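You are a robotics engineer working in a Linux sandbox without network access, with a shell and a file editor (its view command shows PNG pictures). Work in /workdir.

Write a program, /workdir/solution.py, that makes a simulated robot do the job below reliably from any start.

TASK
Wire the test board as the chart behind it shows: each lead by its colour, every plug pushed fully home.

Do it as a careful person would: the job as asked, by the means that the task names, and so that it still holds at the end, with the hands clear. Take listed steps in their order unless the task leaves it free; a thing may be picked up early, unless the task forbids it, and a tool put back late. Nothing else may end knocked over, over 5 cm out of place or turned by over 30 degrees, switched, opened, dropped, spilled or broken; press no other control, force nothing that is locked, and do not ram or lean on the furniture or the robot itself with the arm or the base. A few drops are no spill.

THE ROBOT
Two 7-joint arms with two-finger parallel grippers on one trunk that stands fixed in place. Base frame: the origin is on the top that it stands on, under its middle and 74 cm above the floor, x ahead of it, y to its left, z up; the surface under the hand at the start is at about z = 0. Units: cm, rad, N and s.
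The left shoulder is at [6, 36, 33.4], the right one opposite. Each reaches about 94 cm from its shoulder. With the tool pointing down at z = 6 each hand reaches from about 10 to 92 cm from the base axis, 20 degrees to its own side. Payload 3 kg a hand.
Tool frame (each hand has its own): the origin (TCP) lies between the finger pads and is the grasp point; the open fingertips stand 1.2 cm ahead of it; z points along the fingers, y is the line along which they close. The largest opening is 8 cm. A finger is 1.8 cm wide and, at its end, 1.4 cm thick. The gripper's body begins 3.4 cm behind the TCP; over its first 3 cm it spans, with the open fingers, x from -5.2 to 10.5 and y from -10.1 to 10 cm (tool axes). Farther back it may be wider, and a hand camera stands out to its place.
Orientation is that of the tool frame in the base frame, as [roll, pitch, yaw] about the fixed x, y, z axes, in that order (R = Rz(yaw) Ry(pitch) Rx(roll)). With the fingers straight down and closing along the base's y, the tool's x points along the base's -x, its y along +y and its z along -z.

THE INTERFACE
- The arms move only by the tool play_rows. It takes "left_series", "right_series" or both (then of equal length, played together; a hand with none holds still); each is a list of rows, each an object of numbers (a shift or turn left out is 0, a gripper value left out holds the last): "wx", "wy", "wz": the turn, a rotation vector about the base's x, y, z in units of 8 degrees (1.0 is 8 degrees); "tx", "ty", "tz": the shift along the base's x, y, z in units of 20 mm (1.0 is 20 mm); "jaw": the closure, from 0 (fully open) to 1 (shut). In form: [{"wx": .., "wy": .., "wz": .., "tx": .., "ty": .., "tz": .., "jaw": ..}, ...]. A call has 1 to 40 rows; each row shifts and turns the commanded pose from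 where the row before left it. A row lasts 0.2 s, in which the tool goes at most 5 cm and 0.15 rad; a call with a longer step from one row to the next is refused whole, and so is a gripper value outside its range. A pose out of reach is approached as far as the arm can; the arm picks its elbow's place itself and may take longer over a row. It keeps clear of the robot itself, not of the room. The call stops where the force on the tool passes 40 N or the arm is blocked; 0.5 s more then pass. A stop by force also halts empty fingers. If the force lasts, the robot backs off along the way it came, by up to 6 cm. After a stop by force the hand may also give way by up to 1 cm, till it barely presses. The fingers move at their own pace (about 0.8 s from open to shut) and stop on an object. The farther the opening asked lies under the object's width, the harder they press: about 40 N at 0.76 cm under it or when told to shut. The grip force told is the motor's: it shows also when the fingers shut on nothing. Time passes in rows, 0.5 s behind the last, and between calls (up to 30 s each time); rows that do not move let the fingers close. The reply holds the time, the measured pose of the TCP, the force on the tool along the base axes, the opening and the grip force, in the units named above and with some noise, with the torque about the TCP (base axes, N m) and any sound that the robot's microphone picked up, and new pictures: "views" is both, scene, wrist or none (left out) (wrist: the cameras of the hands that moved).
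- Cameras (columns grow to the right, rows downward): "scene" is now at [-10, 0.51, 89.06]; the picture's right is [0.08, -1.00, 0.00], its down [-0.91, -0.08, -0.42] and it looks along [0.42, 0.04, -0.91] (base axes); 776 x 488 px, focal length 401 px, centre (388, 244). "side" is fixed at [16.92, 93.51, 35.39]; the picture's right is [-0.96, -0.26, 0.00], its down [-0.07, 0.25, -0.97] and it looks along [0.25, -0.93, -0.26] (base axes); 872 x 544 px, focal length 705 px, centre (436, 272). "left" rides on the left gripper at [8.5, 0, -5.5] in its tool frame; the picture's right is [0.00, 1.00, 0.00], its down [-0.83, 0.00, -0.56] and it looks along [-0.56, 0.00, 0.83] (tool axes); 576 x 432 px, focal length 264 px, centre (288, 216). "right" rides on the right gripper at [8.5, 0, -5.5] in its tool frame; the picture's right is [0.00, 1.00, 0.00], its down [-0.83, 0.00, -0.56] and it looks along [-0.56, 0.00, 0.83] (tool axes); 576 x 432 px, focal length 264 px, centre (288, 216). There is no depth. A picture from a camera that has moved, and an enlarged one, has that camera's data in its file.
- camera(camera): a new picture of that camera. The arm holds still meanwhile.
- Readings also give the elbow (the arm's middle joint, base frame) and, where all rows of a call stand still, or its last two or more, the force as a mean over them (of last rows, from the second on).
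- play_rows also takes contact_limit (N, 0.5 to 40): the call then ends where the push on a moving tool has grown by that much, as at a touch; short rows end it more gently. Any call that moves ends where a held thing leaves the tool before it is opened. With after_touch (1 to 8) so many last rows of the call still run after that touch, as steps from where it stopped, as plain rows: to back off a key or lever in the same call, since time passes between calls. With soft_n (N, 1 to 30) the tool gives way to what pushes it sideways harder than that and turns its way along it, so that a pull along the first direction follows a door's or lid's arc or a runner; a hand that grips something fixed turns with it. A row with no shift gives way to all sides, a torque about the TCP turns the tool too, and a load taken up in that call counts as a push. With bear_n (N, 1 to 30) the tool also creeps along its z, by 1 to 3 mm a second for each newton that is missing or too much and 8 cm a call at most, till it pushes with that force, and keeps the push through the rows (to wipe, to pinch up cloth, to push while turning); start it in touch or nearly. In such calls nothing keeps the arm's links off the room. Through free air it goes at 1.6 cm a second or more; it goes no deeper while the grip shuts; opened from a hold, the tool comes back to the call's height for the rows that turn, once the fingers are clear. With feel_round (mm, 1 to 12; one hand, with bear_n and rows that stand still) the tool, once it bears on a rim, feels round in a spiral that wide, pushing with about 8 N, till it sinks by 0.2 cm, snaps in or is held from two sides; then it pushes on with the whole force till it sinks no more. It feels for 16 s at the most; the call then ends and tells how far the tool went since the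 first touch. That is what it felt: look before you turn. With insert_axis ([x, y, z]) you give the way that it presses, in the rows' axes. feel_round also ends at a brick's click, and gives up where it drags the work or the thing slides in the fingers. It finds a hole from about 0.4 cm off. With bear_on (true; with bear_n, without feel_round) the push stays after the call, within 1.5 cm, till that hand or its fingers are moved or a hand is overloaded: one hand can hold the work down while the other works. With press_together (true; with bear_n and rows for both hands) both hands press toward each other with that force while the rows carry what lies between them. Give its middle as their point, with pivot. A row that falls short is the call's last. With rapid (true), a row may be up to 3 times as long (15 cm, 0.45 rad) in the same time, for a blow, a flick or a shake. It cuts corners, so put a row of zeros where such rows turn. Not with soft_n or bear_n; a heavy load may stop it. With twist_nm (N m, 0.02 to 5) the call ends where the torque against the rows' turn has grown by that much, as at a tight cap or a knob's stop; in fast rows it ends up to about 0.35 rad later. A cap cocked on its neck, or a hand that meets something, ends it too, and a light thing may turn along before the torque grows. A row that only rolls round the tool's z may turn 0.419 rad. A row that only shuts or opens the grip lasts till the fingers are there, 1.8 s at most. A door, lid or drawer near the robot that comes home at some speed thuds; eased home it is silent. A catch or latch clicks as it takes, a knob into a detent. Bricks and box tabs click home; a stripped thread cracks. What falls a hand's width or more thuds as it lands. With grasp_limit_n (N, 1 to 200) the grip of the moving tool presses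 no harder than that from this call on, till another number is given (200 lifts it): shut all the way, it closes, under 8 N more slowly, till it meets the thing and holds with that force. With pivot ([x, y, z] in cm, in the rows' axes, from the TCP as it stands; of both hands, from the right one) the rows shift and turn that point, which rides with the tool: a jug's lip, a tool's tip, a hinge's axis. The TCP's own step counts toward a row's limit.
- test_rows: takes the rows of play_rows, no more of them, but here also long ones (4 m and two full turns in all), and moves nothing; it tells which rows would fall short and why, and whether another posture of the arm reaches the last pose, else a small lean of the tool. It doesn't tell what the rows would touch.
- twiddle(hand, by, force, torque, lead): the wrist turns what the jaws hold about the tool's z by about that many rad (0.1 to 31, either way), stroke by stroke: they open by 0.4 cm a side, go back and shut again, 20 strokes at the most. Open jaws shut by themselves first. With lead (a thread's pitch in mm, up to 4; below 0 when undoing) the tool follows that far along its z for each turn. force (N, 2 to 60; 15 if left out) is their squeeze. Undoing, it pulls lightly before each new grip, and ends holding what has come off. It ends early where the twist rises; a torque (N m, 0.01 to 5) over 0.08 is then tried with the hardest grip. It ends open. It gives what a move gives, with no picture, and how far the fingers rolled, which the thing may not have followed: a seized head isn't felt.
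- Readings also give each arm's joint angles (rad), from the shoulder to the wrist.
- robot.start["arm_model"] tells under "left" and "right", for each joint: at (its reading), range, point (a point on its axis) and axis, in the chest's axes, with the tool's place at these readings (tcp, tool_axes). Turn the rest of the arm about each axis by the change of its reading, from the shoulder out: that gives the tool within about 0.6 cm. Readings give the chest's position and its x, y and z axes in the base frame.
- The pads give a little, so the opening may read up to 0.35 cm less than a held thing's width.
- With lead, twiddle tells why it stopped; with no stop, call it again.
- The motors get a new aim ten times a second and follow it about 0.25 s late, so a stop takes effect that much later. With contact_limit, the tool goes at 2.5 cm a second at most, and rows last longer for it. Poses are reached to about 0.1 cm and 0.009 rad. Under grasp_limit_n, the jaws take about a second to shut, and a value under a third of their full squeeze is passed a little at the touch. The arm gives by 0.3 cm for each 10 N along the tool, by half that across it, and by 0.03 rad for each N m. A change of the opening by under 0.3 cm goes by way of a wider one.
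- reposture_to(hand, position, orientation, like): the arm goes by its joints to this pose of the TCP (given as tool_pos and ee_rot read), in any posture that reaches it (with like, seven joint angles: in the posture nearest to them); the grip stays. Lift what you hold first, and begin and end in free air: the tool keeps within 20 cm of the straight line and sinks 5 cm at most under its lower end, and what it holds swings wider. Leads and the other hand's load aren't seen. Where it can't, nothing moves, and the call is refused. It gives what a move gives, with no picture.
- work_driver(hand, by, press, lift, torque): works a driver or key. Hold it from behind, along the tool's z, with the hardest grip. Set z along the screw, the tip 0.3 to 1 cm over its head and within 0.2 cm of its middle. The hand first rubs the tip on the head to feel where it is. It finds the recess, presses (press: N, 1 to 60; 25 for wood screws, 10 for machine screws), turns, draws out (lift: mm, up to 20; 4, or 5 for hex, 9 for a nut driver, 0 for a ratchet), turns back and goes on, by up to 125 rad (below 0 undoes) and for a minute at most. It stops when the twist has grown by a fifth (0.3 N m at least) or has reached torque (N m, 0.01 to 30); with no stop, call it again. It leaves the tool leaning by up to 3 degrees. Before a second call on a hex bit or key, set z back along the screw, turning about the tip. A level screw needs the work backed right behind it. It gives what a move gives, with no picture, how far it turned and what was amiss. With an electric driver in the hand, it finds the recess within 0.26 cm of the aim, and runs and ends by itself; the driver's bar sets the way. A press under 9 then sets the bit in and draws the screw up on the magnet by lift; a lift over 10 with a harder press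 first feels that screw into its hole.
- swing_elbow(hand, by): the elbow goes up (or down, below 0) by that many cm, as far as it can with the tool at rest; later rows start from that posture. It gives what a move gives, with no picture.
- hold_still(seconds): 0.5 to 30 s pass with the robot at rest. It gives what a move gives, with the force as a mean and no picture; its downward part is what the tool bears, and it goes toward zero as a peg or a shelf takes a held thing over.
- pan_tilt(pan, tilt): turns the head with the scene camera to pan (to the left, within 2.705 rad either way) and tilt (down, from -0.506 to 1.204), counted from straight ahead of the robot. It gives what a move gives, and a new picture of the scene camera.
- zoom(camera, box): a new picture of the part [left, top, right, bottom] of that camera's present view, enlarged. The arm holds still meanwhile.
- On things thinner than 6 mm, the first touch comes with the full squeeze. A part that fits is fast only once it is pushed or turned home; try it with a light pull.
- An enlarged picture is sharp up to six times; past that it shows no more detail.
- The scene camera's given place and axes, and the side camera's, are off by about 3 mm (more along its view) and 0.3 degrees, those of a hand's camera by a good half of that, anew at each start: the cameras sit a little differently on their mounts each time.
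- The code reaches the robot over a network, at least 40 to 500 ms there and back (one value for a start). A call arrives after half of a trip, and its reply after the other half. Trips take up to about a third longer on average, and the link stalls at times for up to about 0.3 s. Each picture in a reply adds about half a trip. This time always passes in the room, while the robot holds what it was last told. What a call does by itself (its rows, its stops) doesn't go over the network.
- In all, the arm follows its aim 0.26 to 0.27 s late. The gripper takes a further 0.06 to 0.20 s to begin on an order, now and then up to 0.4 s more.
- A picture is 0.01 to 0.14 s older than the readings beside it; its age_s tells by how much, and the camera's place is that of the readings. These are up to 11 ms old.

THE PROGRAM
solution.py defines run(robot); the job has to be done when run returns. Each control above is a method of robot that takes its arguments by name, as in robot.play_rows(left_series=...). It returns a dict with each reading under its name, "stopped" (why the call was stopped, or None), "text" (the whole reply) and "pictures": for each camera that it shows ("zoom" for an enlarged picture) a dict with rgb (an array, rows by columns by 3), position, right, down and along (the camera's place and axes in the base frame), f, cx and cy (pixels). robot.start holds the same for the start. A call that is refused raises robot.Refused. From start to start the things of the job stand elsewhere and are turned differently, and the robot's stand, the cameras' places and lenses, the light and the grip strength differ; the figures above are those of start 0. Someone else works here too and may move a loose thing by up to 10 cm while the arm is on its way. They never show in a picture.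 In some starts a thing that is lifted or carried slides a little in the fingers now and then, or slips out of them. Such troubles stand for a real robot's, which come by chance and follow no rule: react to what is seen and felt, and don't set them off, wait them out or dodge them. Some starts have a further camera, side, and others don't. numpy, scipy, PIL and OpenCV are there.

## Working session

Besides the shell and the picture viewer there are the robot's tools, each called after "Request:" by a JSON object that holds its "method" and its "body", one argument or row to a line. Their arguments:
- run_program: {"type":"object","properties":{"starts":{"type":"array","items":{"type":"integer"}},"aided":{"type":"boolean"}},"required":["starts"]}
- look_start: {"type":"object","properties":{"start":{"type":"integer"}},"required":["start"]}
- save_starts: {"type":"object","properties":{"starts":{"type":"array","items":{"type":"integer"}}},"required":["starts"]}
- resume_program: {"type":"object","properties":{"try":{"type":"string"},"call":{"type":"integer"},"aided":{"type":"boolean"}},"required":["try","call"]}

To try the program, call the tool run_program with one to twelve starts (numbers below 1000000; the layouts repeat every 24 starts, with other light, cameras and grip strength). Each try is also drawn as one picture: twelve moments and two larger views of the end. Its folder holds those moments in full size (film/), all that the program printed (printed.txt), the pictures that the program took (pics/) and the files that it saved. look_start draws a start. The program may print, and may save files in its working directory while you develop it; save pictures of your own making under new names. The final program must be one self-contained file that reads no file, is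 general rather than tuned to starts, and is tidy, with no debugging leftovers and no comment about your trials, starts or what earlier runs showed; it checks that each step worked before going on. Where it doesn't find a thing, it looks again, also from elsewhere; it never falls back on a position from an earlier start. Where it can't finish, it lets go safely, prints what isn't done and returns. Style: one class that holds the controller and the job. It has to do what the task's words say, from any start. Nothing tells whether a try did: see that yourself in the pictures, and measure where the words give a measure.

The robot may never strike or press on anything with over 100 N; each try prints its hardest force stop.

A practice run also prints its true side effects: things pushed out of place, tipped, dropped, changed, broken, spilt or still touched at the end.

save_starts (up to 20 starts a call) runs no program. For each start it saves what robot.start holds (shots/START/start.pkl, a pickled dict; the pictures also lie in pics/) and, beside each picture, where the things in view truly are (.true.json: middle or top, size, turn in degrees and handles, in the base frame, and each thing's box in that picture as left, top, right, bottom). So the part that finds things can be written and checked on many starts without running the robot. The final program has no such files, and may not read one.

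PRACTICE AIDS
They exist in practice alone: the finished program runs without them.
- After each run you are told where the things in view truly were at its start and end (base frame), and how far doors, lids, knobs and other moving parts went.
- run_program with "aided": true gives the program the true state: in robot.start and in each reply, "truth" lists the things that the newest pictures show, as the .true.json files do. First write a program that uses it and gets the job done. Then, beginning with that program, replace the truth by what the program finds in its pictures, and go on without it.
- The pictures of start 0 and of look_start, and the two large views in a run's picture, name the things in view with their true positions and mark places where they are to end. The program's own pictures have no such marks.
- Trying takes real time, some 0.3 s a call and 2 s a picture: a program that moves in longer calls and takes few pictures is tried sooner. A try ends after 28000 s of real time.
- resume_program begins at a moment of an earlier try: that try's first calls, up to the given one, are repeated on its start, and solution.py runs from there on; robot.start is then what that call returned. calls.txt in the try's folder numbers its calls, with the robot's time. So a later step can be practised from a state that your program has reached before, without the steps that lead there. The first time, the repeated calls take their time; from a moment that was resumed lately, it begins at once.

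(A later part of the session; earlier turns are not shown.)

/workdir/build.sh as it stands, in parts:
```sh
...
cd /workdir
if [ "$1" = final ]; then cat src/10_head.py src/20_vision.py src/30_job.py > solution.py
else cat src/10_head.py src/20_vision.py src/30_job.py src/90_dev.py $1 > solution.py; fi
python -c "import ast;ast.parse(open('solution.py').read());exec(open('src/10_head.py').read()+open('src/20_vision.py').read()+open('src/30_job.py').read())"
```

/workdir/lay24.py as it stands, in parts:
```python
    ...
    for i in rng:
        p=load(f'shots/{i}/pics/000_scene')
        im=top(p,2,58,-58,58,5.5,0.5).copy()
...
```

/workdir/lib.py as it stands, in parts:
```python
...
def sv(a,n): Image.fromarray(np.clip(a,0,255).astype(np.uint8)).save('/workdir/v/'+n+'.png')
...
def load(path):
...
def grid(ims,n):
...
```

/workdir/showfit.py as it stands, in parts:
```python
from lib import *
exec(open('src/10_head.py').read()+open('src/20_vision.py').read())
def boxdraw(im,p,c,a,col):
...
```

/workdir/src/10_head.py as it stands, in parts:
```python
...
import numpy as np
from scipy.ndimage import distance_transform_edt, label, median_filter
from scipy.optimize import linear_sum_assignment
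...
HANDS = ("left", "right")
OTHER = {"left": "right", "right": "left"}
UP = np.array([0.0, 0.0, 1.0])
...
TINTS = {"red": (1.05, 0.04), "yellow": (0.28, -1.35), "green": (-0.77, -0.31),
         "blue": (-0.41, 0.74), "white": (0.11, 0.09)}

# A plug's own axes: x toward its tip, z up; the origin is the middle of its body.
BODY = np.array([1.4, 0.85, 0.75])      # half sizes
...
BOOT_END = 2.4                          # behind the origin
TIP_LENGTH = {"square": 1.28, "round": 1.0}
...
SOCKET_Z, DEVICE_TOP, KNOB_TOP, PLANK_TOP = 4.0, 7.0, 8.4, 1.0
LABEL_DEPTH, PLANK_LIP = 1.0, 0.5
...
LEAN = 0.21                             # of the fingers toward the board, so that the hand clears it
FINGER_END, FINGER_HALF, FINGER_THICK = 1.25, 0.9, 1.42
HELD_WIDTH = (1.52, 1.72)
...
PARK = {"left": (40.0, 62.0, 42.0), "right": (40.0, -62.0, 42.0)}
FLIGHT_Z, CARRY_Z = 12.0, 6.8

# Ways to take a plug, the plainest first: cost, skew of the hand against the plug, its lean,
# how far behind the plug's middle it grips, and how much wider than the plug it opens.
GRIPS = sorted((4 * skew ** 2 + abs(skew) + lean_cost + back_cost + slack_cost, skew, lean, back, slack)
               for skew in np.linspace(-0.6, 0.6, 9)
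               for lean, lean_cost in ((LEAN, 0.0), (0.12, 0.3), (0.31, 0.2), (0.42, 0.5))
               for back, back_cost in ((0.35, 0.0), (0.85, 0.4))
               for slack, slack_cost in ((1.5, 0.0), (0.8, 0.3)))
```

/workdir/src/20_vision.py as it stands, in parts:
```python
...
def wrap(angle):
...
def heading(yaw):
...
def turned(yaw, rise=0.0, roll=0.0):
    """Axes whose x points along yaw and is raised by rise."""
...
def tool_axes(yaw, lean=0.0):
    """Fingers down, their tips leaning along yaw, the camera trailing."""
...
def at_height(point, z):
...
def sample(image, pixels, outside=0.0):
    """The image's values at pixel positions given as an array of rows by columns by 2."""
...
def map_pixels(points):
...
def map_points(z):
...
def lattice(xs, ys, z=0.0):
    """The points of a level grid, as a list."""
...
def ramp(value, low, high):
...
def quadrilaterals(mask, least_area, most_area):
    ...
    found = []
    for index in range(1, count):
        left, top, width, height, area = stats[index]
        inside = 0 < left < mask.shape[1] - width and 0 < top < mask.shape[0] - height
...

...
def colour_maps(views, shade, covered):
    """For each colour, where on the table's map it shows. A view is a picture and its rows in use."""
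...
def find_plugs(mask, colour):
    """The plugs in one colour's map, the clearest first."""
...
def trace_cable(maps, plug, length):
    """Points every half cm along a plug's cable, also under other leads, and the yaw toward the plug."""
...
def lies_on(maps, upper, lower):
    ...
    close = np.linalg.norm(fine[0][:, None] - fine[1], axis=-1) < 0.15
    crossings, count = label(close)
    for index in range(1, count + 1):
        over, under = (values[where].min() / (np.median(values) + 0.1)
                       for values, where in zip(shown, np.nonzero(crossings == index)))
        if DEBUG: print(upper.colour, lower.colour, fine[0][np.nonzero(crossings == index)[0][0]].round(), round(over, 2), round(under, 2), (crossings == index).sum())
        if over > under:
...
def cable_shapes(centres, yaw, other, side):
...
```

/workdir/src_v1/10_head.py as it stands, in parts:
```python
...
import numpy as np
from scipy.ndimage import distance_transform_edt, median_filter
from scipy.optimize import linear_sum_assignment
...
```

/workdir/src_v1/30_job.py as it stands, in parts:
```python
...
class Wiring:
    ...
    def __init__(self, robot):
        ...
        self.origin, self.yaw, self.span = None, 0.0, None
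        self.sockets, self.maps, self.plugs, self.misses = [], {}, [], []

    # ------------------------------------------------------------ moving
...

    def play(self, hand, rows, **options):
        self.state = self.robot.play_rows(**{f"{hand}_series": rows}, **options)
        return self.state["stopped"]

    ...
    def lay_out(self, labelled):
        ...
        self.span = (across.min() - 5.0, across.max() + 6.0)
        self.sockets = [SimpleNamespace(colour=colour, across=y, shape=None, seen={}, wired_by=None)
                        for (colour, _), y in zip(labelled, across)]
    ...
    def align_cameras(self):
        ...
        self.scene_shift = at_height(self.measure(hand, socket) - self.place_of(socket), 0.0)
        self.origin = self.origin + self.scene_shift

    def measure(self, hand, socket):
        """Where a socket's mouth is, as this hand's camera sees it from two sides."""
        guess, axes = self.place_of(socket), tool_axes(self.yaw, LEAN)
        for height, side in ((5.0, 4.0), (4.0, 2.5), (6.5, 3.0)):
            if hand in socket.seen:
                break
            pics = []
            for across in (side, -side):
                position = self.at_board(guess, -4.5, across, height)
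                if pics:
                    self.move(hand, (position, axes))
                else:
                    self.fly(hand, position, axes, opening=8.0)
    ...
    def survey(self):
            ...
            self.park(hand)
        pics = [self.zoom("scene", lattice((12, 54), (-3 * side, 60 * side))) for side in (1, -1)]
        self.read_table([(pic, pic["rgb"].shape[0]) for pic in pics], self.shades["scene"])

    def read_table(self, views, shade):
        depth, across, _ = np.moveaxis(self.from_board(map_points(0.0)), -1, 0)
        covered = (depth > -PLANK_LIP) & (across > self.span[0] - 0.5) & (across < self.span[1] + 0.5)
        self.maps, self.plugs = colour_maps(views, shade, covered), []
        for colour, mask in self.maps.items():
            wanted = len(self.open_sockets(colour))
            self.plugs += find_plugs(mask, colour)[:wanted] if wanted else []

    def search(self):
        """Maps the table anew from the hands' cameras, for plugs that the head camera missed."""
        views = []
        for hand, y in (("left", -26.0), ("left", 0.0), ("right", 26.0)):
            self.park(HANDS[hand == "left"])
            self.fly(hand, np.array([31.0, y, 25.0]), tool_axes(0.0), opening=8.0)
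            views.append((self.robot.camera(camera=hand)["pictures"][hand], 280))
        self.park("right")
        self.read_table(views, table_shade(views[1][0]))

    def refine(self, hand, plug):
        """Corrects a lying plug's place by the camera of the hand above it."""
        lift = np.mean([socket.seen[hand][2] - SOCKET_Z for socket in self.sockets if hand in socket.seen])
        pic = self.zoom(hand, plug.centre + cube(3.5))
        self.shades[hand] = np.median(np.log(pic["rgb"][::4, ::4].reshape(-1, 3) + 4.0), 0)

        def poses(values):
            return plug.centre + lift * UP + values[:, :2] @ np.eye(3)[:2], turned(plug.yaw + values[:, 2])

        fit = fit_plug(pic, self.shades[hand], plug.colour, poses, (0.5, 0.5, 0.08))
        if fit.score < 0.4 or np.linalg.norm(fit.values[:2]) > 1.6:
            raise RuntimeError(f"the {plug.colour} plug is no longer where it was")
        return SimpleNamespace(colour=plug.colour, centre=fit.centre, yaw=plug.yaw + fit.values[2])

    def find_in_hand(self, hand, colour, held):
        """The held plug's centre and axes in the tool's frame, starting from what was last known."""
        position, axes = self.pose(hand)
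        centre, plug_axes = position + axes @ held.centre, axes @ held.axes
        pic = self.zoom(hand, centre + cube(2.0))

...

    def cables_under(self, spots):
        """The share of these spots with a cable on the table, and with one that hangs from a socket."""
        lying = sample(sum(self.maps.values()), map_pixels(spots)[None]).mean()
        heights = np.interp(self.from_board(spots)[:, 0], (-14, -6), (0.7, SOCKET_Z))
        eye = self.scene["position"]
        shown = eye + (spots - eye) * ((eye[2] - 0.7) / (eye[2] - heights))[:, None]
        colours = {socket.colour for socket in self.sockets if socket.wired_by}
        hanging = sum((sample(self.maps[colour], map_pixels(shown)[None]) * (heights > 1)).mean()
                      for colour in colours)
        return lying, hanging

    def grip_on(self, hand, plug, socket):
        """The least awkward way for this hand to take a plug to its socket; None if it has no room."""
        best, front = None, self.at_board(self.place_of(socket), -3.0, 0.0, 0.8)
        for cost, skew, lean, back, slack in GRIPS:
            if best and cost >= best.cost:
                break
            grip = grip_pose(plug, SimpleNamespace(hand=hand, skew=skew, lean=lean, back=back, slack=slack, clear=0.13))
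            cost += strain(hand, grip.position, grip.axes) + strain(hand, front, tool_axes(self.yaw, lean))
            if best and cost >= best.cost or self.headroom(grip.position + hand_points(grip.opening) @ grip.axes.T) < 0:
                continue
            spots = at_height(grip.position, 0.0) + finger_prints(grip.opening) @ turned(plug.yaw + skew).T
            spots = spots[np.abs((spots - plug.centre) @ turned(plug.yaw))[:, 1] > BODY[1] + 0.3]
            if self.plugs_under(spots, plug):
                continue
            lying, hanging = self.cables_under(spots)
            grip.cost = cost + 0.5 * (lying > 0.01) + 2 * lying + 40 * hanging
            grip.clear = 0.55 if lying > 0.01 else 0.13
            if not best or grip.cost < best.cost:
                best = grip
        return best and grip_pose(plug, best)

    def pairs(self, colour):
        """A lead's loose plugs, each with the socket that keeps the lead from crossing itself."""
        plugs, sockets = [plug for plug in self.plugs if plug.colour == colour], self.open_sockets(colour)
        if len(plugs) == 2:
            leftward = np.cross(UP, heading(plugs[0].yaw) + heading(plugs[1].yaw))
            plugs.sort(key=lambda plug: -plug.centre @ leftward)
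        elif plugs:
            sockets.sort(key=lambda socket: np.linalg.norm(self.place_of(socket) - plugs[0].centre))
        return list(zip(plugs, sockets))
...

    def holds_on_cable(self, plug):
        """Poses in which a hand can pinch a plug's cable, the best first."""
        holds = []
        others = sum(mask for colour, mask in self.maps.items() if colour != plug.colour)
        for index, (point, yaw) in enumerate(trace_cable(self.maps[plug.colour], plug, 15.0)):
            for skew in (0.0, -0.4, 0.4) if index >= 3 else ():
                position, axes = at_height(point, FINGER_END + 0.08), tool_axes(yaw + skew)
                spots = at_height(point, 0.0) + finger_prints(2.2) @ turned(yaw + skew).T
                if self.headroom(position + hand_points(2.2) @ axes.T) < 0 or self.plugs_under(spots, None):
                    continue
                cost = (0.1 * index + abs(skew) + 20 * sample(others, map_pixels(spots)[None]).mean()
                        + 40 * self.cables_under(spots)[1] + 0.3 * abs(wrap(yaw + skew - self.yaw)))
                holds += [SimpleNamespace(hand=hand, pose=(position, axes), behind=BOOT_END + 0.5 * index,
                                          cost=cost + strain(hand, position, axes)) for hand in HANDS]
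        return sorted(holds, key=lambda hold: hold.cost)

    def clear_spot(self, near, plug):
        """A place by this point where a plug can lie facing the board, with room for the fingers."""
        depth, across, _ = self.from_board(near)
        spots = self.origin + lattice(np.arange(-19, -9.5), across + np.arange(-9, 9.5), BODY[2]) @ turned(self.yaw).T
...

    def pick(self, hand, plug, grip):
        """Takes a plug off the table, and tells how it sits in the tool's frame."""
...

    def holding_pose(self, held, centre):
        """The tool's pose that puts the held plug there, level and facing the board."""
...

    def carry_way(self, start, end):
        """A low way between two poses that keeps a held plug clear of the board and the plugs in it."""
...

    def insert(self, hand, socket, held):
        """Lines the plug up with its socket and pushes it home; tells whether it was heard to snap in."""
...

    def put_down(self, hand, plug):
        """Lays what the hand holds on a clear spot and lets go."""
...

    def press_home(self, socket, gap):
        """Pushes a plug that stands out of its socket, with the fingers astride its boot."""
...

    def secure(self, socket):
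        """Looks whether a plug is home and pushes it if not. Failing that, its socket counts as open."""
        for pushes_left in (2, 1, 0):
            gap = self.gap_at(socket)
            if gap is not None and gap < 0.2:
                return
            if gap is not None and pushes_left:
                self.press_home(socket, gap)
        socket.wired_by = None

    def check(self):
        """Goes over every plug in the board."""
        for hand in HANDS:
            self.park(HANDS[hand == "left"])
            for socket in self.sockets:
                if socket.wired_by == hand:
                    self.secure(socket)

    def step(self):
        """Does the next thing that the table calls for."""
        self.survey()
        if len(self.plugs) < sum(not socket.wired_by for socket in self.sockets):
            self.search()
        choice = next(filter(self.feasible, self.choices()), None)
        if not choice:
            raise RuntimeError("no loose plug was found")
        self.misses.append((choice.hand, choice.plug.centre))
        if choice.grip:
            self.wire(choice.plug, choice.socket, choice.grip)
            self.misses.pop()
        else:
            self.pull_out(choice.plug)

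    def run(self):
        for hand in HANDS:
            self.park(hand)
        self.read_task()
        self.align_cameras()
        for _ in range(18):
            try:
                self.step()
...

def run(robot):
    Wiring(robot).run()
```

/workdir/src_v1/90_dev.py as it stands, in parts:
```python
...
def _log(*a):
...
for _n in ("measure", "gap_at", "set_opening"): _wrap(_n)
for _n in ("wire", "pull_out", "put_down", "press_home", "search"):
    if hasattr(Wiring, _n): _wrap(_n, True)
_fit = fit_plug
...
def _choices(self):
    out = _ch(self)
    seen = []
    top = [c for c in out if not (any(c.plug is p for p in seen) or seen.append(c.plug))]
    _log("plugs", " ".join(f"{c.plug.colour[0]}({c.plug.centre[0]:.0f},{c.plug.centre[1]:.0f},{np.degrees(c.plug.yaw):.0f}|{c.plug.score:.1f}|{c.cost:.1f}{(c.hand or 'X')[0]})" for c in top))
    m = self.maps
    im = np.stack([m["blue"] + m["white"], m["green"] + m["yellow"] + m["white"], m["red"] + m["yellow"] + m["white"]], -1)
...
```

```bash
cd /workdir && python - <<'E'
v=open('src/20_vision.py').read()
v=''.join(l for l in v.splitlines(True) if 'if DEBUG' not in l)
v=v.replace('crossings, count = label(close)','count, crossings = cv2.connectedComponents(close.astype(np.uint8))').replace('for index in range(1, count + 1):\n        over','for index in range(1, count):\n        over')
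open('src/20_vision.py','w').write(v)
h=open('src/10_head.py').read()
h=h.replace('distance_transform_edt, label, median','distance_transform_edt, median')
h=h.replace('((LEAN, 0.0), (0.12, 0.3), (0.31, 0.2), (0.42, 0.5))','((LEAN, 0.0), (0.12, 0.3), (0.31, 0.2), (0.42, 0.5), (0.0, 0.1), (-0.25, 0.3))')
h=h.replace('FLIGHT_Z, CARRY_Z = 12.0, 6.8\n','FLIGHT_Z, CARRY_Z = 12.0, 6.8\nGENTLE = 3.5                            # a pull that leaves a plug in its socket\n')
h=h.replace('UP = np','COLOURS = ("red", "yellow", "green", "blue", "white")\nUP = np') if 0 else h
h=h.replace('''"white": (0.11, 0.09)}
''','''"white": (0.11, 0.09)}
COLOURS = list(TINTS)
''')
open('src/10_head.py','w').write(h)

j=open('src/30_job.py').read()
def cut(j,a,b,new):
    i=j.index(a); k=j.index(b,i); return j[:i]+new+j[k:]
j=j.replace('''        self.sockets, self.maps, self.plugs, self.misses = [], {}, [], []
''','''        self.sockets, self.zones, self.maps, self.plugs = [], {}, {}, []
        self.misses, self.shifted, self.doubtful = [], [], False
''')
j=j.replace('''**options)
        return self.state["stopped"]''','''**options)
        self.doubtful |= "pop" in self.state.get("heard", "")
        return self.state["stopped"]''')
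j=j.replace('''        self.origin = self.origin + self.scene_shift
''','''        self.origin = self.origin + self.scene_shift
        for colour in COLOURS:
            left, right = (self.plug_in(socket) for socket in self.sockets if socket.colour == colour)
            loop = cable_shapes(left.centre[None], self.yaw, right, 1)[0]
            self.zones[colour] = distance_map([self.at_board(left.centre, 4), *loop, self.at_board(right.centre, 4)], True)

    def plug_in(self, socket):
        return SimpleNamespace(colour=socket.colour, centre=self.at_board(self.place_of(socket), -BODY[0]), yaw=self.yaw)

    def on_map(self, points):
        """Where points above the table show on the head camera's map."""
        eye = self.scene["position"]
        return eye + (points - eye) * (eye[2] - 0.7) / (eye[2] - points[..., 2:])
''')
j=cut(j,'    def read_table','    def search','''    def read_table(self, views, shade):
        """Finds the loose plugs, the socket that each is meant for, and the leads that lie on its cable."""
        depth, across, _ = np.moveaxis(self.from_board(map_points(0.0)), -1, 0)
        covered = (depth > -PLANK_LIP) & (across > self.span[0] - 0.5) & (across < self.span[1] + 0.5)
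        self.maps, self.plugs = colour_maps(views, shade, covered), []
        wired = [self.plug_in(socket) for socket in self.sockets if socket.wired_by]
        for plug in wired:
            plug.centre = self.on_map(plug.centre)
        for colour, mask in self.maps.items():
            found = [plug for plug in find_plugs(mask, colour) if all(
                other.colour != colour or np.linalg.norm(plug.centre - other.centre) > 3 for other in wired)]
            wanted = len(self.open_sockets(colour))
            self.doubtful |= wanted < min(2, sum(plug.score > 1.1 for plug in found))
            self.plugs += self.pair_off(found[:wanted], [socket for socket in self.sockets if socket.colour == colour])
        for plug in self.plugs + wired:
            plug.cable, plug.yaws = trace_cable(self.maps, plug, 21.0)
        for plug in self.plugs:
            plug.distances = distance_map([plug.centre + 2.6 * heading(plug.yaw), *plug.cable])
            plug.covers = {other.colour for other in self.plugs + wired
                           if other.colour != plug.colour and lies_on(self.maps, other, plug)}

    def pair_off(self, plugs, sockets):
        """Gives a lead's loose plugs the sockets that keep it from crossing itself, and each its partner."""
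        if len(plugs) == 2:
            leftward = np.cross(UP, heading(plugs[0].yaw) + heading(plugs[1].yaw))
            plugs.sort(key=lambda plug: -plug.centre @ leftward)
            ends = list(plugs)
        else:
            ends = [self.plug_in(socket) if socket.wired_by else None for socket in sockets]
            for plug in plugs:
                ends[min((0, 1), key=lambda end: (bool(ends[end]), np.linalg.norm(self.place_of(sockets[end]) - plug.centre)))] = plug
        for plug in plugs:
            end = int(plug is ends[1])
            plug.socket, plug.side, plug.partner = sockets[end], 1 - 2 * end, ends[1 - end]
        return plugs

''')
j=j.replace('''for socket in self.sockets if hand in socket.seen])''','''for socket in self.sockets if hand in socket.seen] or [0])''')
j=j.replace('lattice((12, 54), (-3 * side, 60 * side))','lattice((10, 52), (-3 * side, 60 * side))')
j=cut(j,'    def cables_under','    def holds_on_cable','''    def cables_under(self, spots):
        """The share of these spots with a cable on the table, and with one that hangs from a socket."""
        lying = sample(sum(self.maps.values()), map_pixels(spots)[None]).mean()
        heights = np.interp(self.from_board(spots)[:, 0], (-14, -6), (0.7, SOCKET_Z))
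        shown = map_pixels(self.on_map(np.c_[spots[:, :2], heights]))[None]
        colours = {socket.colour for socket in self.sockets if socket.wired_by}
        return lying, sum((sample(self.maps[colour], shown) * (heights > 1)).mean() for colour in colours)

    def grip_on(self, hand, plug, least_lean):
        """The least awkward way for this hand to take a plug; None if it has no room."""
        best = None
        for cost, skew, lean, back, slack in GRIPS:
            if best and cost >= best.cost:
                break
            grip = grip_pose(plug, SimpleNamespace(hand=hand, skew=skew, lean=lean, back=back, slack=slack, clear=0.13))
            cost += strain(hand, grip.position, grip.axes)
            if lean < least_lean or best and cost >= best.cost:
                continue
            spots = at_height(grip.position, 0.0) + finger_prints(grip.opening) @ turned(plug.yaw + skew).T
            spots = spots[np.abs((spots - plug.centre) @ turned(plug.yaw))[:, 1] > BODY[1] + 0.3]
            if self.headroom(grip.position + hand_points(grip.opening) @ grip.axes.T) < 0 or self.plugs_under(spots, plug):
                continue
            lying, hanging = self.cables_under(spots)
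            grip.cost = cost + 0.5 * (lying > 0.01) + 2 * lying + 40 * hanging
            grip.clear = 0.55 if lying > 0.01 else 0.13
            if not best or grip.cost < best.cost:
                best = grip
        return best and grip_pose(plug, best)

    def intrusions(self, centres, yaw, cables):
        """For each lead: how much its loop, once wired, lies on a plug at these centres or on its cable."""
        ends = centres[:, None] + np.outer((-BOOT_END, 2.6), heading(yaw))
        return np.stack([np.maximum(
            ramp(np.minimum(nearest(zone, centres[:, None]) - 1.8, nearest(zone, ends)), 1.6, 0.2),
            0.8 * ramp(nearest(zone, cables), 0.5, -1.5)) for zone in self.zones.values()], -1)

    def hindrances(self, inside, under):
        """What wiring each lead next would cost in tangles, with a share for those left for later.

        inside and under tell, by plug and lead: the plug is in that lead's loop, and under its cable.
        """
        own = np.array([[plug.colour == colour for colour in COLOURS] for plug in self.plugs])
        inside, under = inside * ~own, under * own.any(0)
        trapped = (inside * (1 + 0.7 * under.max(-1, keepdims=True))).sum(-2)
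        pinned = (under[..., None, :] * own[..., None]).max(-3).sum(-1)
        later = 0.3 * (inside + under).sum((-2, -1)) + 3 * (inside * ~own.any(0)).sum((-2, -1))
        return 3 * (trapped + 0.8 * pinned) + later[..., None]

    def upset(self, plug):
        """How much wiring this plug next would upset its partner, or keep a half wired lead waiting."""
        if len(self.open_sockets(plug.colour)) == 1:
            return -8.0
        if not plug.partner:
            return 4.0
        way = self.from_board(self.place_of(plug.socket)) - self.from_board(plug.partner.centre)
        return 8 * ramp(plug.side * way[1], 4.0, -1.0) + 0.08 * max(0.0, np.linalg.norm(way) - 22)

    def handicap(self, plug, kind, hand):
        """What has failed at this plug's place counts against trying the same again."""
        return sum(1.5 * (miss.kind == kind) + 2.5 * (miss.kind == kind and miss.hand == hand)
                   for miss in self.misses if np.linalg.norm(plug.centre - miss.plug.centre) < 3)

    def wirings(self, plug):
        for hand in HANDS:
            grip = self.grip_on(hand, plug, 0.1)
            if grip:
                end = self.at_board(self.place_of(plug.socket), -3.0, 0.0, 0.8), tool_axes(self.yaw, grip.lean)
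                cost = grip.cost + strain(hand, *end) + self.upset(plug) + self.handicap(plug, self.wire, hand)
                yield SimpleNamespace(kind=self.wire, plug=plug, hand=hand, grip=grip, end=end, cost=cost)

    def shifts(self, plug, inside, under, efforts):
        """The best places to lay a plug aside, judged by what the next wiring would then cost."""
        spots = self.origin + lattice(np.arange(-26, -7.5, 1.5), np.arange(self.span[0] - 14, self.span[1] + 14, 1.5),
                                      BODY[2]) @ turned(self.yaw).T
        cables = cable_shapes(spots, self.yaw, plug.partner, plug.side)
        lines = np.concatenate([spots[:, None] + np.outer(np.arange(-2, 3), heading(self.yaw)), cables], 1)
        inside, under = (np.repeat(table[None], len(spots), 0) for table in (inside, under))
        costs = 1 + 0.03 * np.linalg.norm(spots - plug.centre, axis=1) + 0.4 * self.shifted.count(plug.colour) ** 2 / 2
        for index, other in enumerate(self.plugs):
            if other is plug:
                inside[:, index] = self.intrusions(spots, self.yaw, cables[:, :17])
                continue
            costs += 6 * ramp(np.linalg.norm((spots - other.centre) @ turned(self.yaw) / (1.4, 1, 1), axis=1), 5.5, 3.5)
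            if other is plug.partner:
                inside[:, index] = self.intrusions(np.tile(other.centre, (len(spots), 1)), other.yaw, cables[:, 17:])
            else:
                under[:, index, COLOURS.index(plug.colour)] = ramp(nearest(other.distances, lines), 1.8, 0.7)
                costs += 2 * ramp(nearest(other.distances, spots[:, None]), 3.0, 1.0)
        apart = self.from_board(spots) - self.from_board(plug.partner.centre)
        costs += 12 * ramp(plug.side * apart[:, 1], 7.0, 2.0) + 12 * ramp(np.linalg.norm(apart, axis=1), 22.0, 32.0)
        costs += sum(3.0 if self.open_sockets(colour) else 8.0 for colour in plug.covers)
        costs += np.min([strain(hand, spots, tool_axes(self.yaw, LEAN)) for hand in HANDS], 0)
        efforts = np.minimum(efforts, [self.upset(plug) + 1 if colour == plug.colour else np.inf for colour in COLOURS])
        costs += (self.hindrances(inside, under) + efforts).min(1)
        for hand in HANDS:
            grip = self.grip_on(hand, plug, -1.0)
            if grip:
                axes = tool_axes(self.yaw, grip.lean)
                totals = costs + grip.cost + strain(hand, spots, axes) + self.handicap(plug, self.shift, hand)
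                for best in np.argsort(totals)[:3]:
                    end = at_height(self.at_board(spots[best], -grip.back), grip.position[2]), axes
                    yield SimpleNamespace(kind=self.shift, plug=plug, hand=hand, grip=grip, end=end, cost=totals[best])

    def choices(self):
        """The ways to go on, the most promising first: to wire a plug, to lay it aside or to draw it out."""
        inside = np.concatenate([self.intrusions(plug.centre[None], plug.yaw, plug.cable[None, :36]) for plug in self.plugs])
        under = np.array([[colour in plug.covers for colour in COLOURS] for plug in self.plugs], float)
        wirings, efforts = [], np.full(len(COLOURS), np.inf)
        for index, plug in enumerate(self.plugs):
            ways, lead = list(self.wirings(plug)), COLOURS.index(plug.colour)
            for other in self.plugs if not ways else ():
                if other.colour != plug.colour and np.linalg.norm(other.centre - plug.centre) < 5:
                    under[index, COLOURS.index(other.colour)] = 1
            ways.append(SimpleNamespace(kind=self.draw_out, plug=plug, hand=None, grip=None,
                                        cost=7 + self.upset(plug) + self.handicap(plug, self.draw_out, None)))
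            efforts[lead] = min(efforts[lead], *(way.cost for way in ways))
            wirings += ways
        hindrances = self.hindrances(inside, under)
        for way in wirings:
            way.cost += hindrances[COLOURS.index(way.plug.colour)]
        shifts = [way for plug in self.plugs if plug.partner for way in self.shifts(plug, inside, under, efforts)]
        return sorted(wirings + shifts, key=lambda choice: choice.cost)

    def feasible(self, choice):
        """Whether the arm can go the whole way that this choice asks of it, from where it is."""
        if not choice.grip:
            return True
        grip, (position, axes) = choice.grip, choice.end
        if choice.kind == self.shift and self.headroom(position + hand_points(3.0) @ axes.T) < 0:
            return False
        return self.reaches(choice.hand, *self.flight(self.pose(choice.hand), (grip.position + 8 * UP, grip.axes)),
                            (grip.position, grip.axes), *self.carry_way(choice.plug, (grip.position, grip.axes), choice.end))

''')
j=cut(j,'    def holds_on_cable','    def clear_spot','''    def holds_on_cable(self, plug):
        """Poses in which a hand can pinch a plug's cable and draw it back unhindered, the best first."""
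        holds = []
        others = sum(mask for colour, mask in self.maps.items() if colour != plug.colour)
        lane = lattice(np.linspace(-10, 0, 21), np.linspace(-2, 2, 9)) @ turned(self.yaw).T
        for index in range(5, min(len(plug.cable), 36)):
            point, yaw = plug.cable[index], plug.yaws[index]
            for skew in (0.0, -0.4, 0.4):
                position, axes = at_height(point, FINGER_END + 0.08), tool_axes(yaw + skew)
                spots = at_height(point, 0.0) + finger_prints(2.2) @ turned(yaw + skew).T
                if self.headroom(position + hand_points(2.2) @ axes.T) < 0 or self.plugs_under(spots, None):
                    continue
                cost = (0.1 * index + abs(skew) + 30 * sample(others, map_pixels(np.r_[spots, point + lane])[None]).mean()
                        + 40 * self.cables_under(spots)[1] + 0.3 * abs(wrap(yaw + skew - self.yaw)))
                holds += [SimpleNamespace(hand=hand, pose=(position, axes), behind=1.5 + 0.5 * index,
                                          cost=cost + strain(hand, position, axes)) for hand in HANDS]
        return sorted(holds, key=lambda hold: hold.cost)

''')
j=cut(j,'    def pick(','    def holding_pose','''    def pick(self, choice):
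        """Takes a plug off the table, and tells how it sits in the tool's frame."""
        hand, grip = choice.hand, choice.grip
        self.fly(hand, grip.position + 8 * UP, grip.axes, opening=grip.opening)
        if not self.feasible(choice):
            raise RuntimeError(f"the {hand} arm has too little room to carry the {choice.plug.colour} plug")
        plug = self.refine(hand, choice.plug)
        grip = grip_pose(plug, grip)
        self.move(hand, (at_height(grip.position, CARRY_Z), grip.axes))
        self.move(hand, (grip.position, grip.axes), step=0.5, contact_limit=6.0)
        if self.pose(hand)[0][2] > grip.position[2] + 0.6:
            self.let_go(hand, grip.opening)
            raise RuntimeError(f"the fingers met something beside the {plug.colour} plug")
        width = self.set_opening(hand, 0.0)
        if not HELD_WIDTH[0] < width < HELD_WIDTH[1]:
            self.let_go(hand, grip.opening)
            raise RuntimeError(f"the fingers closed to {width} cm on the {plug.colour} plug")
        position, axes = self.pose(hand)
        return SimpleNamespace(centre=(plug.centre - position) @ axes * (1, 0, 1), axes=tool_axes(0.0, grip.lean).T)

''')
j=cut(j,'    def carry_way','    def insert','''    def carry_way(self, plug, start, end):
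        """A low way between two poses that keeps a held plug clear of the board and the plugs in it.

        A plug whose cable runs under a wired loop first slides forward, so that the loop stays behind.
        """
        way, depth = [], -8.0
        if any(not self.open_sockets(colour) for colour in plug.covers) and self.from_board(start[0])[0] < depth:
            depth = -6.5
            way = [(start[0] + 0.8 * UP, start[1]),
                   (self.at_board(start[0], depth - self.from_board(start[0])[0], 0.0, 0.8), end[1])]
            start = way[-1]
        backed = [(self.at_board(at_height(position, CARRY_Z), min(0.0, depth - self.from_board(position)[0])), axes)
                  for position, axes in (start, end)]
        return [*way, (at_height(start[0], CARRY_Z), start[1]), *backed, (at_height(end[0], CARRY_Z - 0.8), end[1]), end]

    def carry(self, choice, end):
        hand = choice.hand
        arrived = self.move(hand, *self.carry_way(choice.plug, self.pose(hand), end), step=1.0, contact_limit=GENTLE)
        if not self.holds_plug(hand):
            raise RuntimeError(f"the {choice.plug.colour} plug slipped out of the fingers")
        if not arrived:
            raise RuntimeError(f"the {choice.plug.colour} lead was held back on its way")

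''')
j=cut(j,'    def put_down','    def press_home','''    def let_go(self, hand, opening):
        """Opens and rises gently; opens wider if something clings to the fingers."""
        position, axes = self.pose(hand)
        for wider in (0.0, 1.5, 3.0):
            self.set_opening(hand, min(8.0, opening + wider))
            if self.move(hand, (at_height(position, FLIGHT_Z), axes), step=1.0, contact_limit=GENTLE):
                return
            self.move(hand, (at_height(position, position[2] + 0.5), axes), step=1.0, contact_limit=GENTLE)

    def put_down(self, choice):
        """Lowers the held plug onto the table where it is."""
        position, axes = self.pose(choice.hand)
        self.move(choice.hand, (at_height(position, choice.grip.position[2]), axes), step=0.5, contact_limit=GENTLE)
        self.let_go(choice.hand, 2.6)

    def put_back(self, choice):
        """Takes a held plug back to where it lay, as far as its lead allows."""
        hand, grip = choice.hand, choice.grip
        position, axes = self.pose(hand)
        backed = self.at_board(position, min(0.0, -6.0 - self.from_board(position)[0]))
        self.move(hand, (backed, axes), (at_height(backed, CARRY_Z), axes), (at_height(grip.position, CARRY_Z), grip.axes),
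                  step=1.0, contact_limit=GENTLE)
        self.put_down(choice)

    def wire(self, choice):
        hand, socket = choice.hand, choice.plug.socket
        mouth = self.measure(hand, socket)
        held = self.pick(choice)
        self.carry(choice, self.holding_pose(held, self.at_board(mouth, -BODY[0] - TIP_LENGTH[socket.shape] - 2.0)))
        snapped = self.insert(hand, socket, held)
        self.release(hand)
        socket.wired_by = hand
        if not snapped:
            self.secure(socket)

    def shift(self, choice):
        """Lays a plug aside, out of the way of the lead that is to be wired next."""
        self.pick(choice)
        self.shifted.append(choice.plug.colour)
        self.carry(choice, (choice.end[0] + 2 * UP, choice.end[1]))
        self.put_down(choice)

    def draw_out(self, choice):
        """Draws a plug that no hand can take as it lies to a clear spot, by its cable."""
        plug = choice.plug
        spot, level = self.clear_spot(plug.centre, plug), tool_axes(self.yaw)
        for hold in self.holds_on_cable(plug)[:12]:
            hand, (position, axes) = hold.hand, hold.pose
            end = at_height(self.at_board(spot, -hold.behind), position[2] + 0.5)
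            way = [(position + UP, axes), (self.at_board(position, -2.0, 0.0, 1.0), axes), (end + 0.5 * UP, level), (end, level)]
            if self.reaches(hand, *self.flight(self.pose(hand), hold.pose), *way):
                break
        else:
            raise RuntimeError(f"there is no room to take the {plug.colour} lead")
        self.fly(hand, at_height(position, CARRY_Z), axes, opening=2.2)
        self.move(hand, (position, axes), step=0.5, contact_limit=5.0)
        if self.pose(hand)[0][2] < position[2] + 0.5:
            self.set_opening(hand, 0.0)
            self.move(hand, *way, step=1.0, contact_limit=GENTLE)
        self.let_go(hand, 2.2)

''')
j=cut(j,'    def secure','\n\ndef run(robot)','''    def secure(self, socket):
        """Looks whether a plug is home and pushes it if not. If it is gone, its socket counts as open."""
        for allowed, pushes_left in ((0.13, 2), (0.17, 1), (0.17, 0)):
            gap = self.gap_at(socket)
            socket.home = gap is not None and gap < allowed
            if socket.home:
                return
            if gap is not None and pushes_left:
                self.press_home(socket, gap)
        if gap is None:
            socket.wired_by = None

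    def check(self):
        """Goes over every plug in the board."""
        self.doubtful = False
        for hand in HANDS:
            self.park(OTHER[hand])
            for socket in self.sockets:
                if socket.wired_by == hand:
                    self.secure(socket)

    def step(self):
        """Does the next thing that the table calls for."""
        self.survey()
        if self.doubtful:
            self.check()
            self.survey()
        if len(self.plugs) < sum(not socket.wired_by for socket in self.sockets):
            self.search()
        choice = self.plugs and next(filter(self.feasible, self.choices()))
        if not choice:
            raise RuntimeError("no loose plug was found")
        self.misses.append(choice)
        try:
            choice.kind(choice)
        except RuntimeError:
            if choice.grip and self.holds_plug(choice.hand):
                self.put_back(choice)
            raise
        if choice.grip:
            self.misses.pop()

    def run(self):
        for hand in HANDS:
            self.park(hand)
        self.read_task()
        self.align_cameras()
        for _ in range(36):
            try:
                if not all(socket.wired_by for socket in self.sockets):
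                    self.step()
                if all(socket.wired_by for socket in self.sockets):
                    self.check()
                    if all(socket.wired_by for socket in self.sockets):
                        break
            except (RuntimeError, self.robot.Refused) as setback:
                print(f"Trying again: {setback}.")
        for hand in HANDS:
            self.park(hand)
''')
j=j.replace('seen={}, wired_by=None)','seen={}, wired_by=None, home=False)')
j=j.replace('self.park(HANDS[hand == "left"])','self.park(OTHER[hand])')
open('src/30_job.py','w').write(j)

d=open('src/90_dev.py').read()
d=d.replace('''for _n in ("wire", "pull_out", "put_down", "press_home", "search"):
    if hasattr(Wiring, _n): _wrap(_n, True)''','''def _ch_txt(c):
    p = c.plug
    t = f"{c.kind.__name__} {p.colour[0]}{'L' if p.side > 0 else 'R'}({p.centre[0]:.0f},{p.centre[1]:.0f}) {(c.hand or '-')[0]} {c.cost:.1f}"
    if c.kind.__name__ == "shift": t += f" ->({c.end[0][0]:.0f},{c.end[0][1]:.0f})"
    return t
def _act(name):
    f = getattr(Wiring, name)
    def g(self, c):
        _log(">", _ch_txt(c), f"sk{c.grip.skew:.2f} ln{c.grip.lean} bk{c.grip.back} sl{c.grip.slack} cl{c.grip.clear} g{c.grip.cost:.1f}" if c.grip else "")
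        try:
            f(self, c)
        except RuntimeError as e:
            _log("!", e); raise
    g.__name__ = name
    setattr(Wiring, name, g)
for _n in ("wire", "shift", "draw_out"): _act(_n)
for _n in ("press_home", "search", "check"): _wrap(_n, True)''')
a=d.index('    seen = []'); b=d.index('    m = self.maps')
d=d[:a]+'''    _log("plugs", " ".join(f"{p.colour[0]}({p.centre[0]:.0f},{p.centre[1]:.0f},{np.degrees(p.yaw):.0f}{'|' + ''.join(c[0] for c in p.covers) if p.covers else ''}{'?%.1f' % p.score if p.score < 1.1 else ''})" for p in self.plugs))
    seen = set()
    _log("top", "; ".join([_ch_txt(c) for c in out if not ((id(c.plug), c.kind.__name__) in seen or seen.add((id(c.plug), c.kind.__name__)))][:5]))
'''+d[b:]
open('src/90_dev.py','w').write(d)
E
./build.sh && cat > plan_sim.py <<'E'
# dry run of the planner on drawn tables
from showfit import *
src=open('src/10_head.py').read()+open('src/20_vision.py').read()+open('src/30_job.py').read()
exec(src)
import time
np.set_printoptions(precision=2,suppress=True,linewidth=200)
REL=[('green',23),('blue',14.5),('green',6.6),('yellow',3.3),('blue',0),('white',-3.3),('red',-6.6),('yellow',-14.5),('white',-23),('red',-31.5)]
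Y0={i:5.0 for i in range(24)}; Y0.update({1:10,7:-5,9:14.5,17:-4,20:15})
RGB=dict(red=(200,30,30),yellow=(230,180,0),green=(0,140,60),blue=(30,60,200),white=(240,240,240))
def build(i):
    w=Wiring.__new__(Wiring); w.scene_shift=np.zeros(3); w.zones={}; w.misses=[]; w.shifted=[]; w.doubtful=False
    p=load(f'shots/{i}/pics/000_scene'); w.scene=p
    w.lay_out([(c,np.array([46.07,Y0[i]+y,7])) for c,y in REL])
    w.measure=lambda h,s:w.place_of(s); w.align_cameras()
    T=json.load(open(f'shots/{i}/pics/000_scene.true.json'))['things']
    leads={}
    for c in COLOURS:
        P=[SimpleNamespace(colour=c,centre=np.array([*t['centre'][:2],.75]),yaw=np.radians(t['yaw']+90)) for t in T if t['name']==c+' plug']
        if len(P)<2: return None,None
        leads[c]=sorted(P,key=lambda p:-p.centre[1])
    return w,leads
def observe(w,leads,order):
    w.maps={c:np.zeros(map_points(0).shape[:2],np.float32) for c in COLOURS}; w.plugs=[]; im=np.full(w.maps['red'].shape+(3,),(120,140,120),np.uint8)
    shapes={c:cable_shapes(leads[c][0].centre[None],leads[c][0].yaw,leads[c][1],1)[0] for c in COLOURS}
    for c in order:
        m=np.zeros(im.shape[:2],np.uint8)
        cv2.polylines(m,[map_pixels([leads[c][0].centre,*shapes[c],leads[c][1].centre]).astype(np.int32)],False,1,4)
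        for p in leads[c]: cv2.fillPoly(m,[map_pixels(p.centre+np.array([(1.4,.85,0),(1.4,-.85,0),(-1.4,-.85,0),(-1.4,.85,0)])@turned(p.yaw).T).astype(np.int32)],1)
        for k in w.maps: w.maps[k][m>0]=k==c
        im[m>0]=RGB[c]
    for c in COLOURS:
        S=[s for s in w.sockets if s.colour==c]
        for e,p in enumerate(leads[c]):
            if S[e].wired_by: continue
            sh=shapes[c][::1-2*e]; sh=np.r_[[p.centre-1.5*heading(p.yaw)],sh]; sh=np.linspace(sh[:-1],sh[1:],2,endpoint=False,axis=1).reshape(-1,3)
            p.cable=sh[:42]; p.socket=S[e]; p.side=1-2*e; p.partner=leads[c][1-e]; p.score=1.3
            p.distances=distance_map([p.centre+2.6*heading(p.yaw),*p.cable])
            p.covers={d for d in order[order.index(c)+1:] if nearest(p.distances,np.r_[shapes[d],[q.centre for q in leads[d]]][None])[0]<.5}
            w.plugs.append(p)
    return im
ims=[];tot=0
for i in map(int,sys.argv[2:]):
    w,leads=build(i)
    if not w: print(i,'skip'); continue
    order=list(np.random.default_rng(i+int(sys.argv[1])).permutation(COLOURS)); out=[]; t=time.time(); row=[]
    for step in range(24):
        im=observe(w,leads,order); row.append(im[70:,100:-100])
        if not w.plugs: break
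        ch=w.choices()[0]; p=ch.plug; n=p.colour[0]+'LR'[p.side<0]
        order.remove(p.colour); order.append(p.colour)
        if ch.kind==w.wire:
            inside=np.concatenate([w.intrusions(q.centre[None],q.yaw,q.cable[None,:36]) for q in w.plugs if q.colour!=p.colour] or [np.zeros((1,5))])[:,COLOURS.index(p.colour)].sum()
            out.append(n.upper()+(f'!{inside:.1f}' if inside>.2 else '')+('^' if p.covers else '')+(f'(g{ch.grip.cost:.0f})' if ch.grip.cost>2.5 else '')); q=w.plug_in(p.socket); p.centre,p.yaw=q.centre,q.yaw; p.socket.wired_by=ch.hand
            o=p.partner; d=o.centre-p.centre; d[2]=0; L=np.linalg.norm(d)
            if not o.socket.wired_by and L>18:
                o.yaw=-p.side*min(1.3,(L-18)*.12)+.3*o.yaw
                if L>26: o.centre=at_height(p.centre+d*26/L,.75)
        elif ch.kind==w.shift:
            out.append(f'{n.lower()}{"^" if p.covers else ""}>{ch.end[0][0]:.0f},{ch.end[0][1]:.0f}'); p.centre=at_height(ch.end[0],.75); p.yaw=0.0; w.shifted.append(p.colour); tot+=1
        else: out.append('DRAW'+n); break
    print(i,' '.join(out),round((time.time()-t)/len(out),1))
    ims+=row
print('shifts',tot)
sv(cv2.resize(grid(ims,5),None,fx=.38,fy=.38,interpolation=cv2.INTER_AREA),'a')
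E
python plan_sim.py 0 $(seq 0 11) > p1.txt & python plan_sim.py 0 $(seq 12 23) > p2.txt; wait; cat p1.txt p2.txt
```

```text
0 wr>20,-6 RL RR wl>22,4 br>37,33 GL GR BR bl>25,15 BL wr>20,-14 YR YL WL WR 1.6
1 wr>22,11 gr>23,5 YL YR RL DRAWrR 2.6
2 yl>25,-6 WR!1.0 gr>23,1 DRAWwL 4.3
3 GL GR wl>23,10 BR DRAWbL 2.9
4 yl>25,-6 WR!0.4 DRAWwL 4.0
5 GL GR yl>26,-14 WL WR YL yr>26,-2 YR BR DRAWbL 2.2
6 yl>22,10 yr>25,-11 WL WR RR DRAWrL 3.1
7 GL GR BR DRAWbL 3.2
8 gr>23,10 gl>19,18 BR BL GR GL wl>25,-5 wr>25,-12 YL YR(g6) WR WL RL DRAWrR 2.5
9 yl>25,3 WL WR YL yr>25,7 YR RL DRAWrR 4.1
10 br>34,31 GR GL(g4) wl>26,6 BR DRAWbL 4.9
11 GR GL(g4) wr>23,-6 RR RL BR DRAWbL 4.1
shifts 24
12 GL GR(g3) BR DRAWbL 2.7
13 yl>25,-11 WR WL gl>23,10 BL BR GL gr>24,18 GR YL yr>26,-2 YR RL(g3) DRAWrR 4.1
14 br>35,33 GL GR wl>25,7 BR DRAWbL 2.3
15 yl>22,13 wr>29,-5 RR RL WL WR YL YR gr>25,7 BR BL(g4) GR GL 2.2
16 br>23,21 GL GR wl>25,7 BR BL(g6) wr>23,-3 YL rr>29,-24 rr>29,-24 rr>29,-24 DRAWyR 3.3
17 yl>26,-23 WL WR br>20,4 GL GR BL BR YL yr>26,-11 YR RL DRAWrR 2.1
18 RR RL wl>20,10 GL GR BR bl>25,15 BL YR!1.0 YL!1.0 WR^ wl>26,-8 WL 3.1
19 GL GR wl>23,-2 YL YR wr>28,-9 RR RL WL WR BR DRAWbL 2.6
20 GR!1.0 gl>32,32 gl>32,32 gl>32,32 GL!1.0 WL!1.1 WR!1.1 YL yr>26,8 YR RL DRAWrR 4.2
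21 GL GR wl>26,6 wr>25,-15 YL YR WL WR RL DRAWrR 2.1
22 yr>25,-9 RR RL wr>26,6 YR YL WR DRAWwL 2.8
23 br>37,33 GL GR wl>23,9 BR DRAWbL 3.6
shifts 33
```

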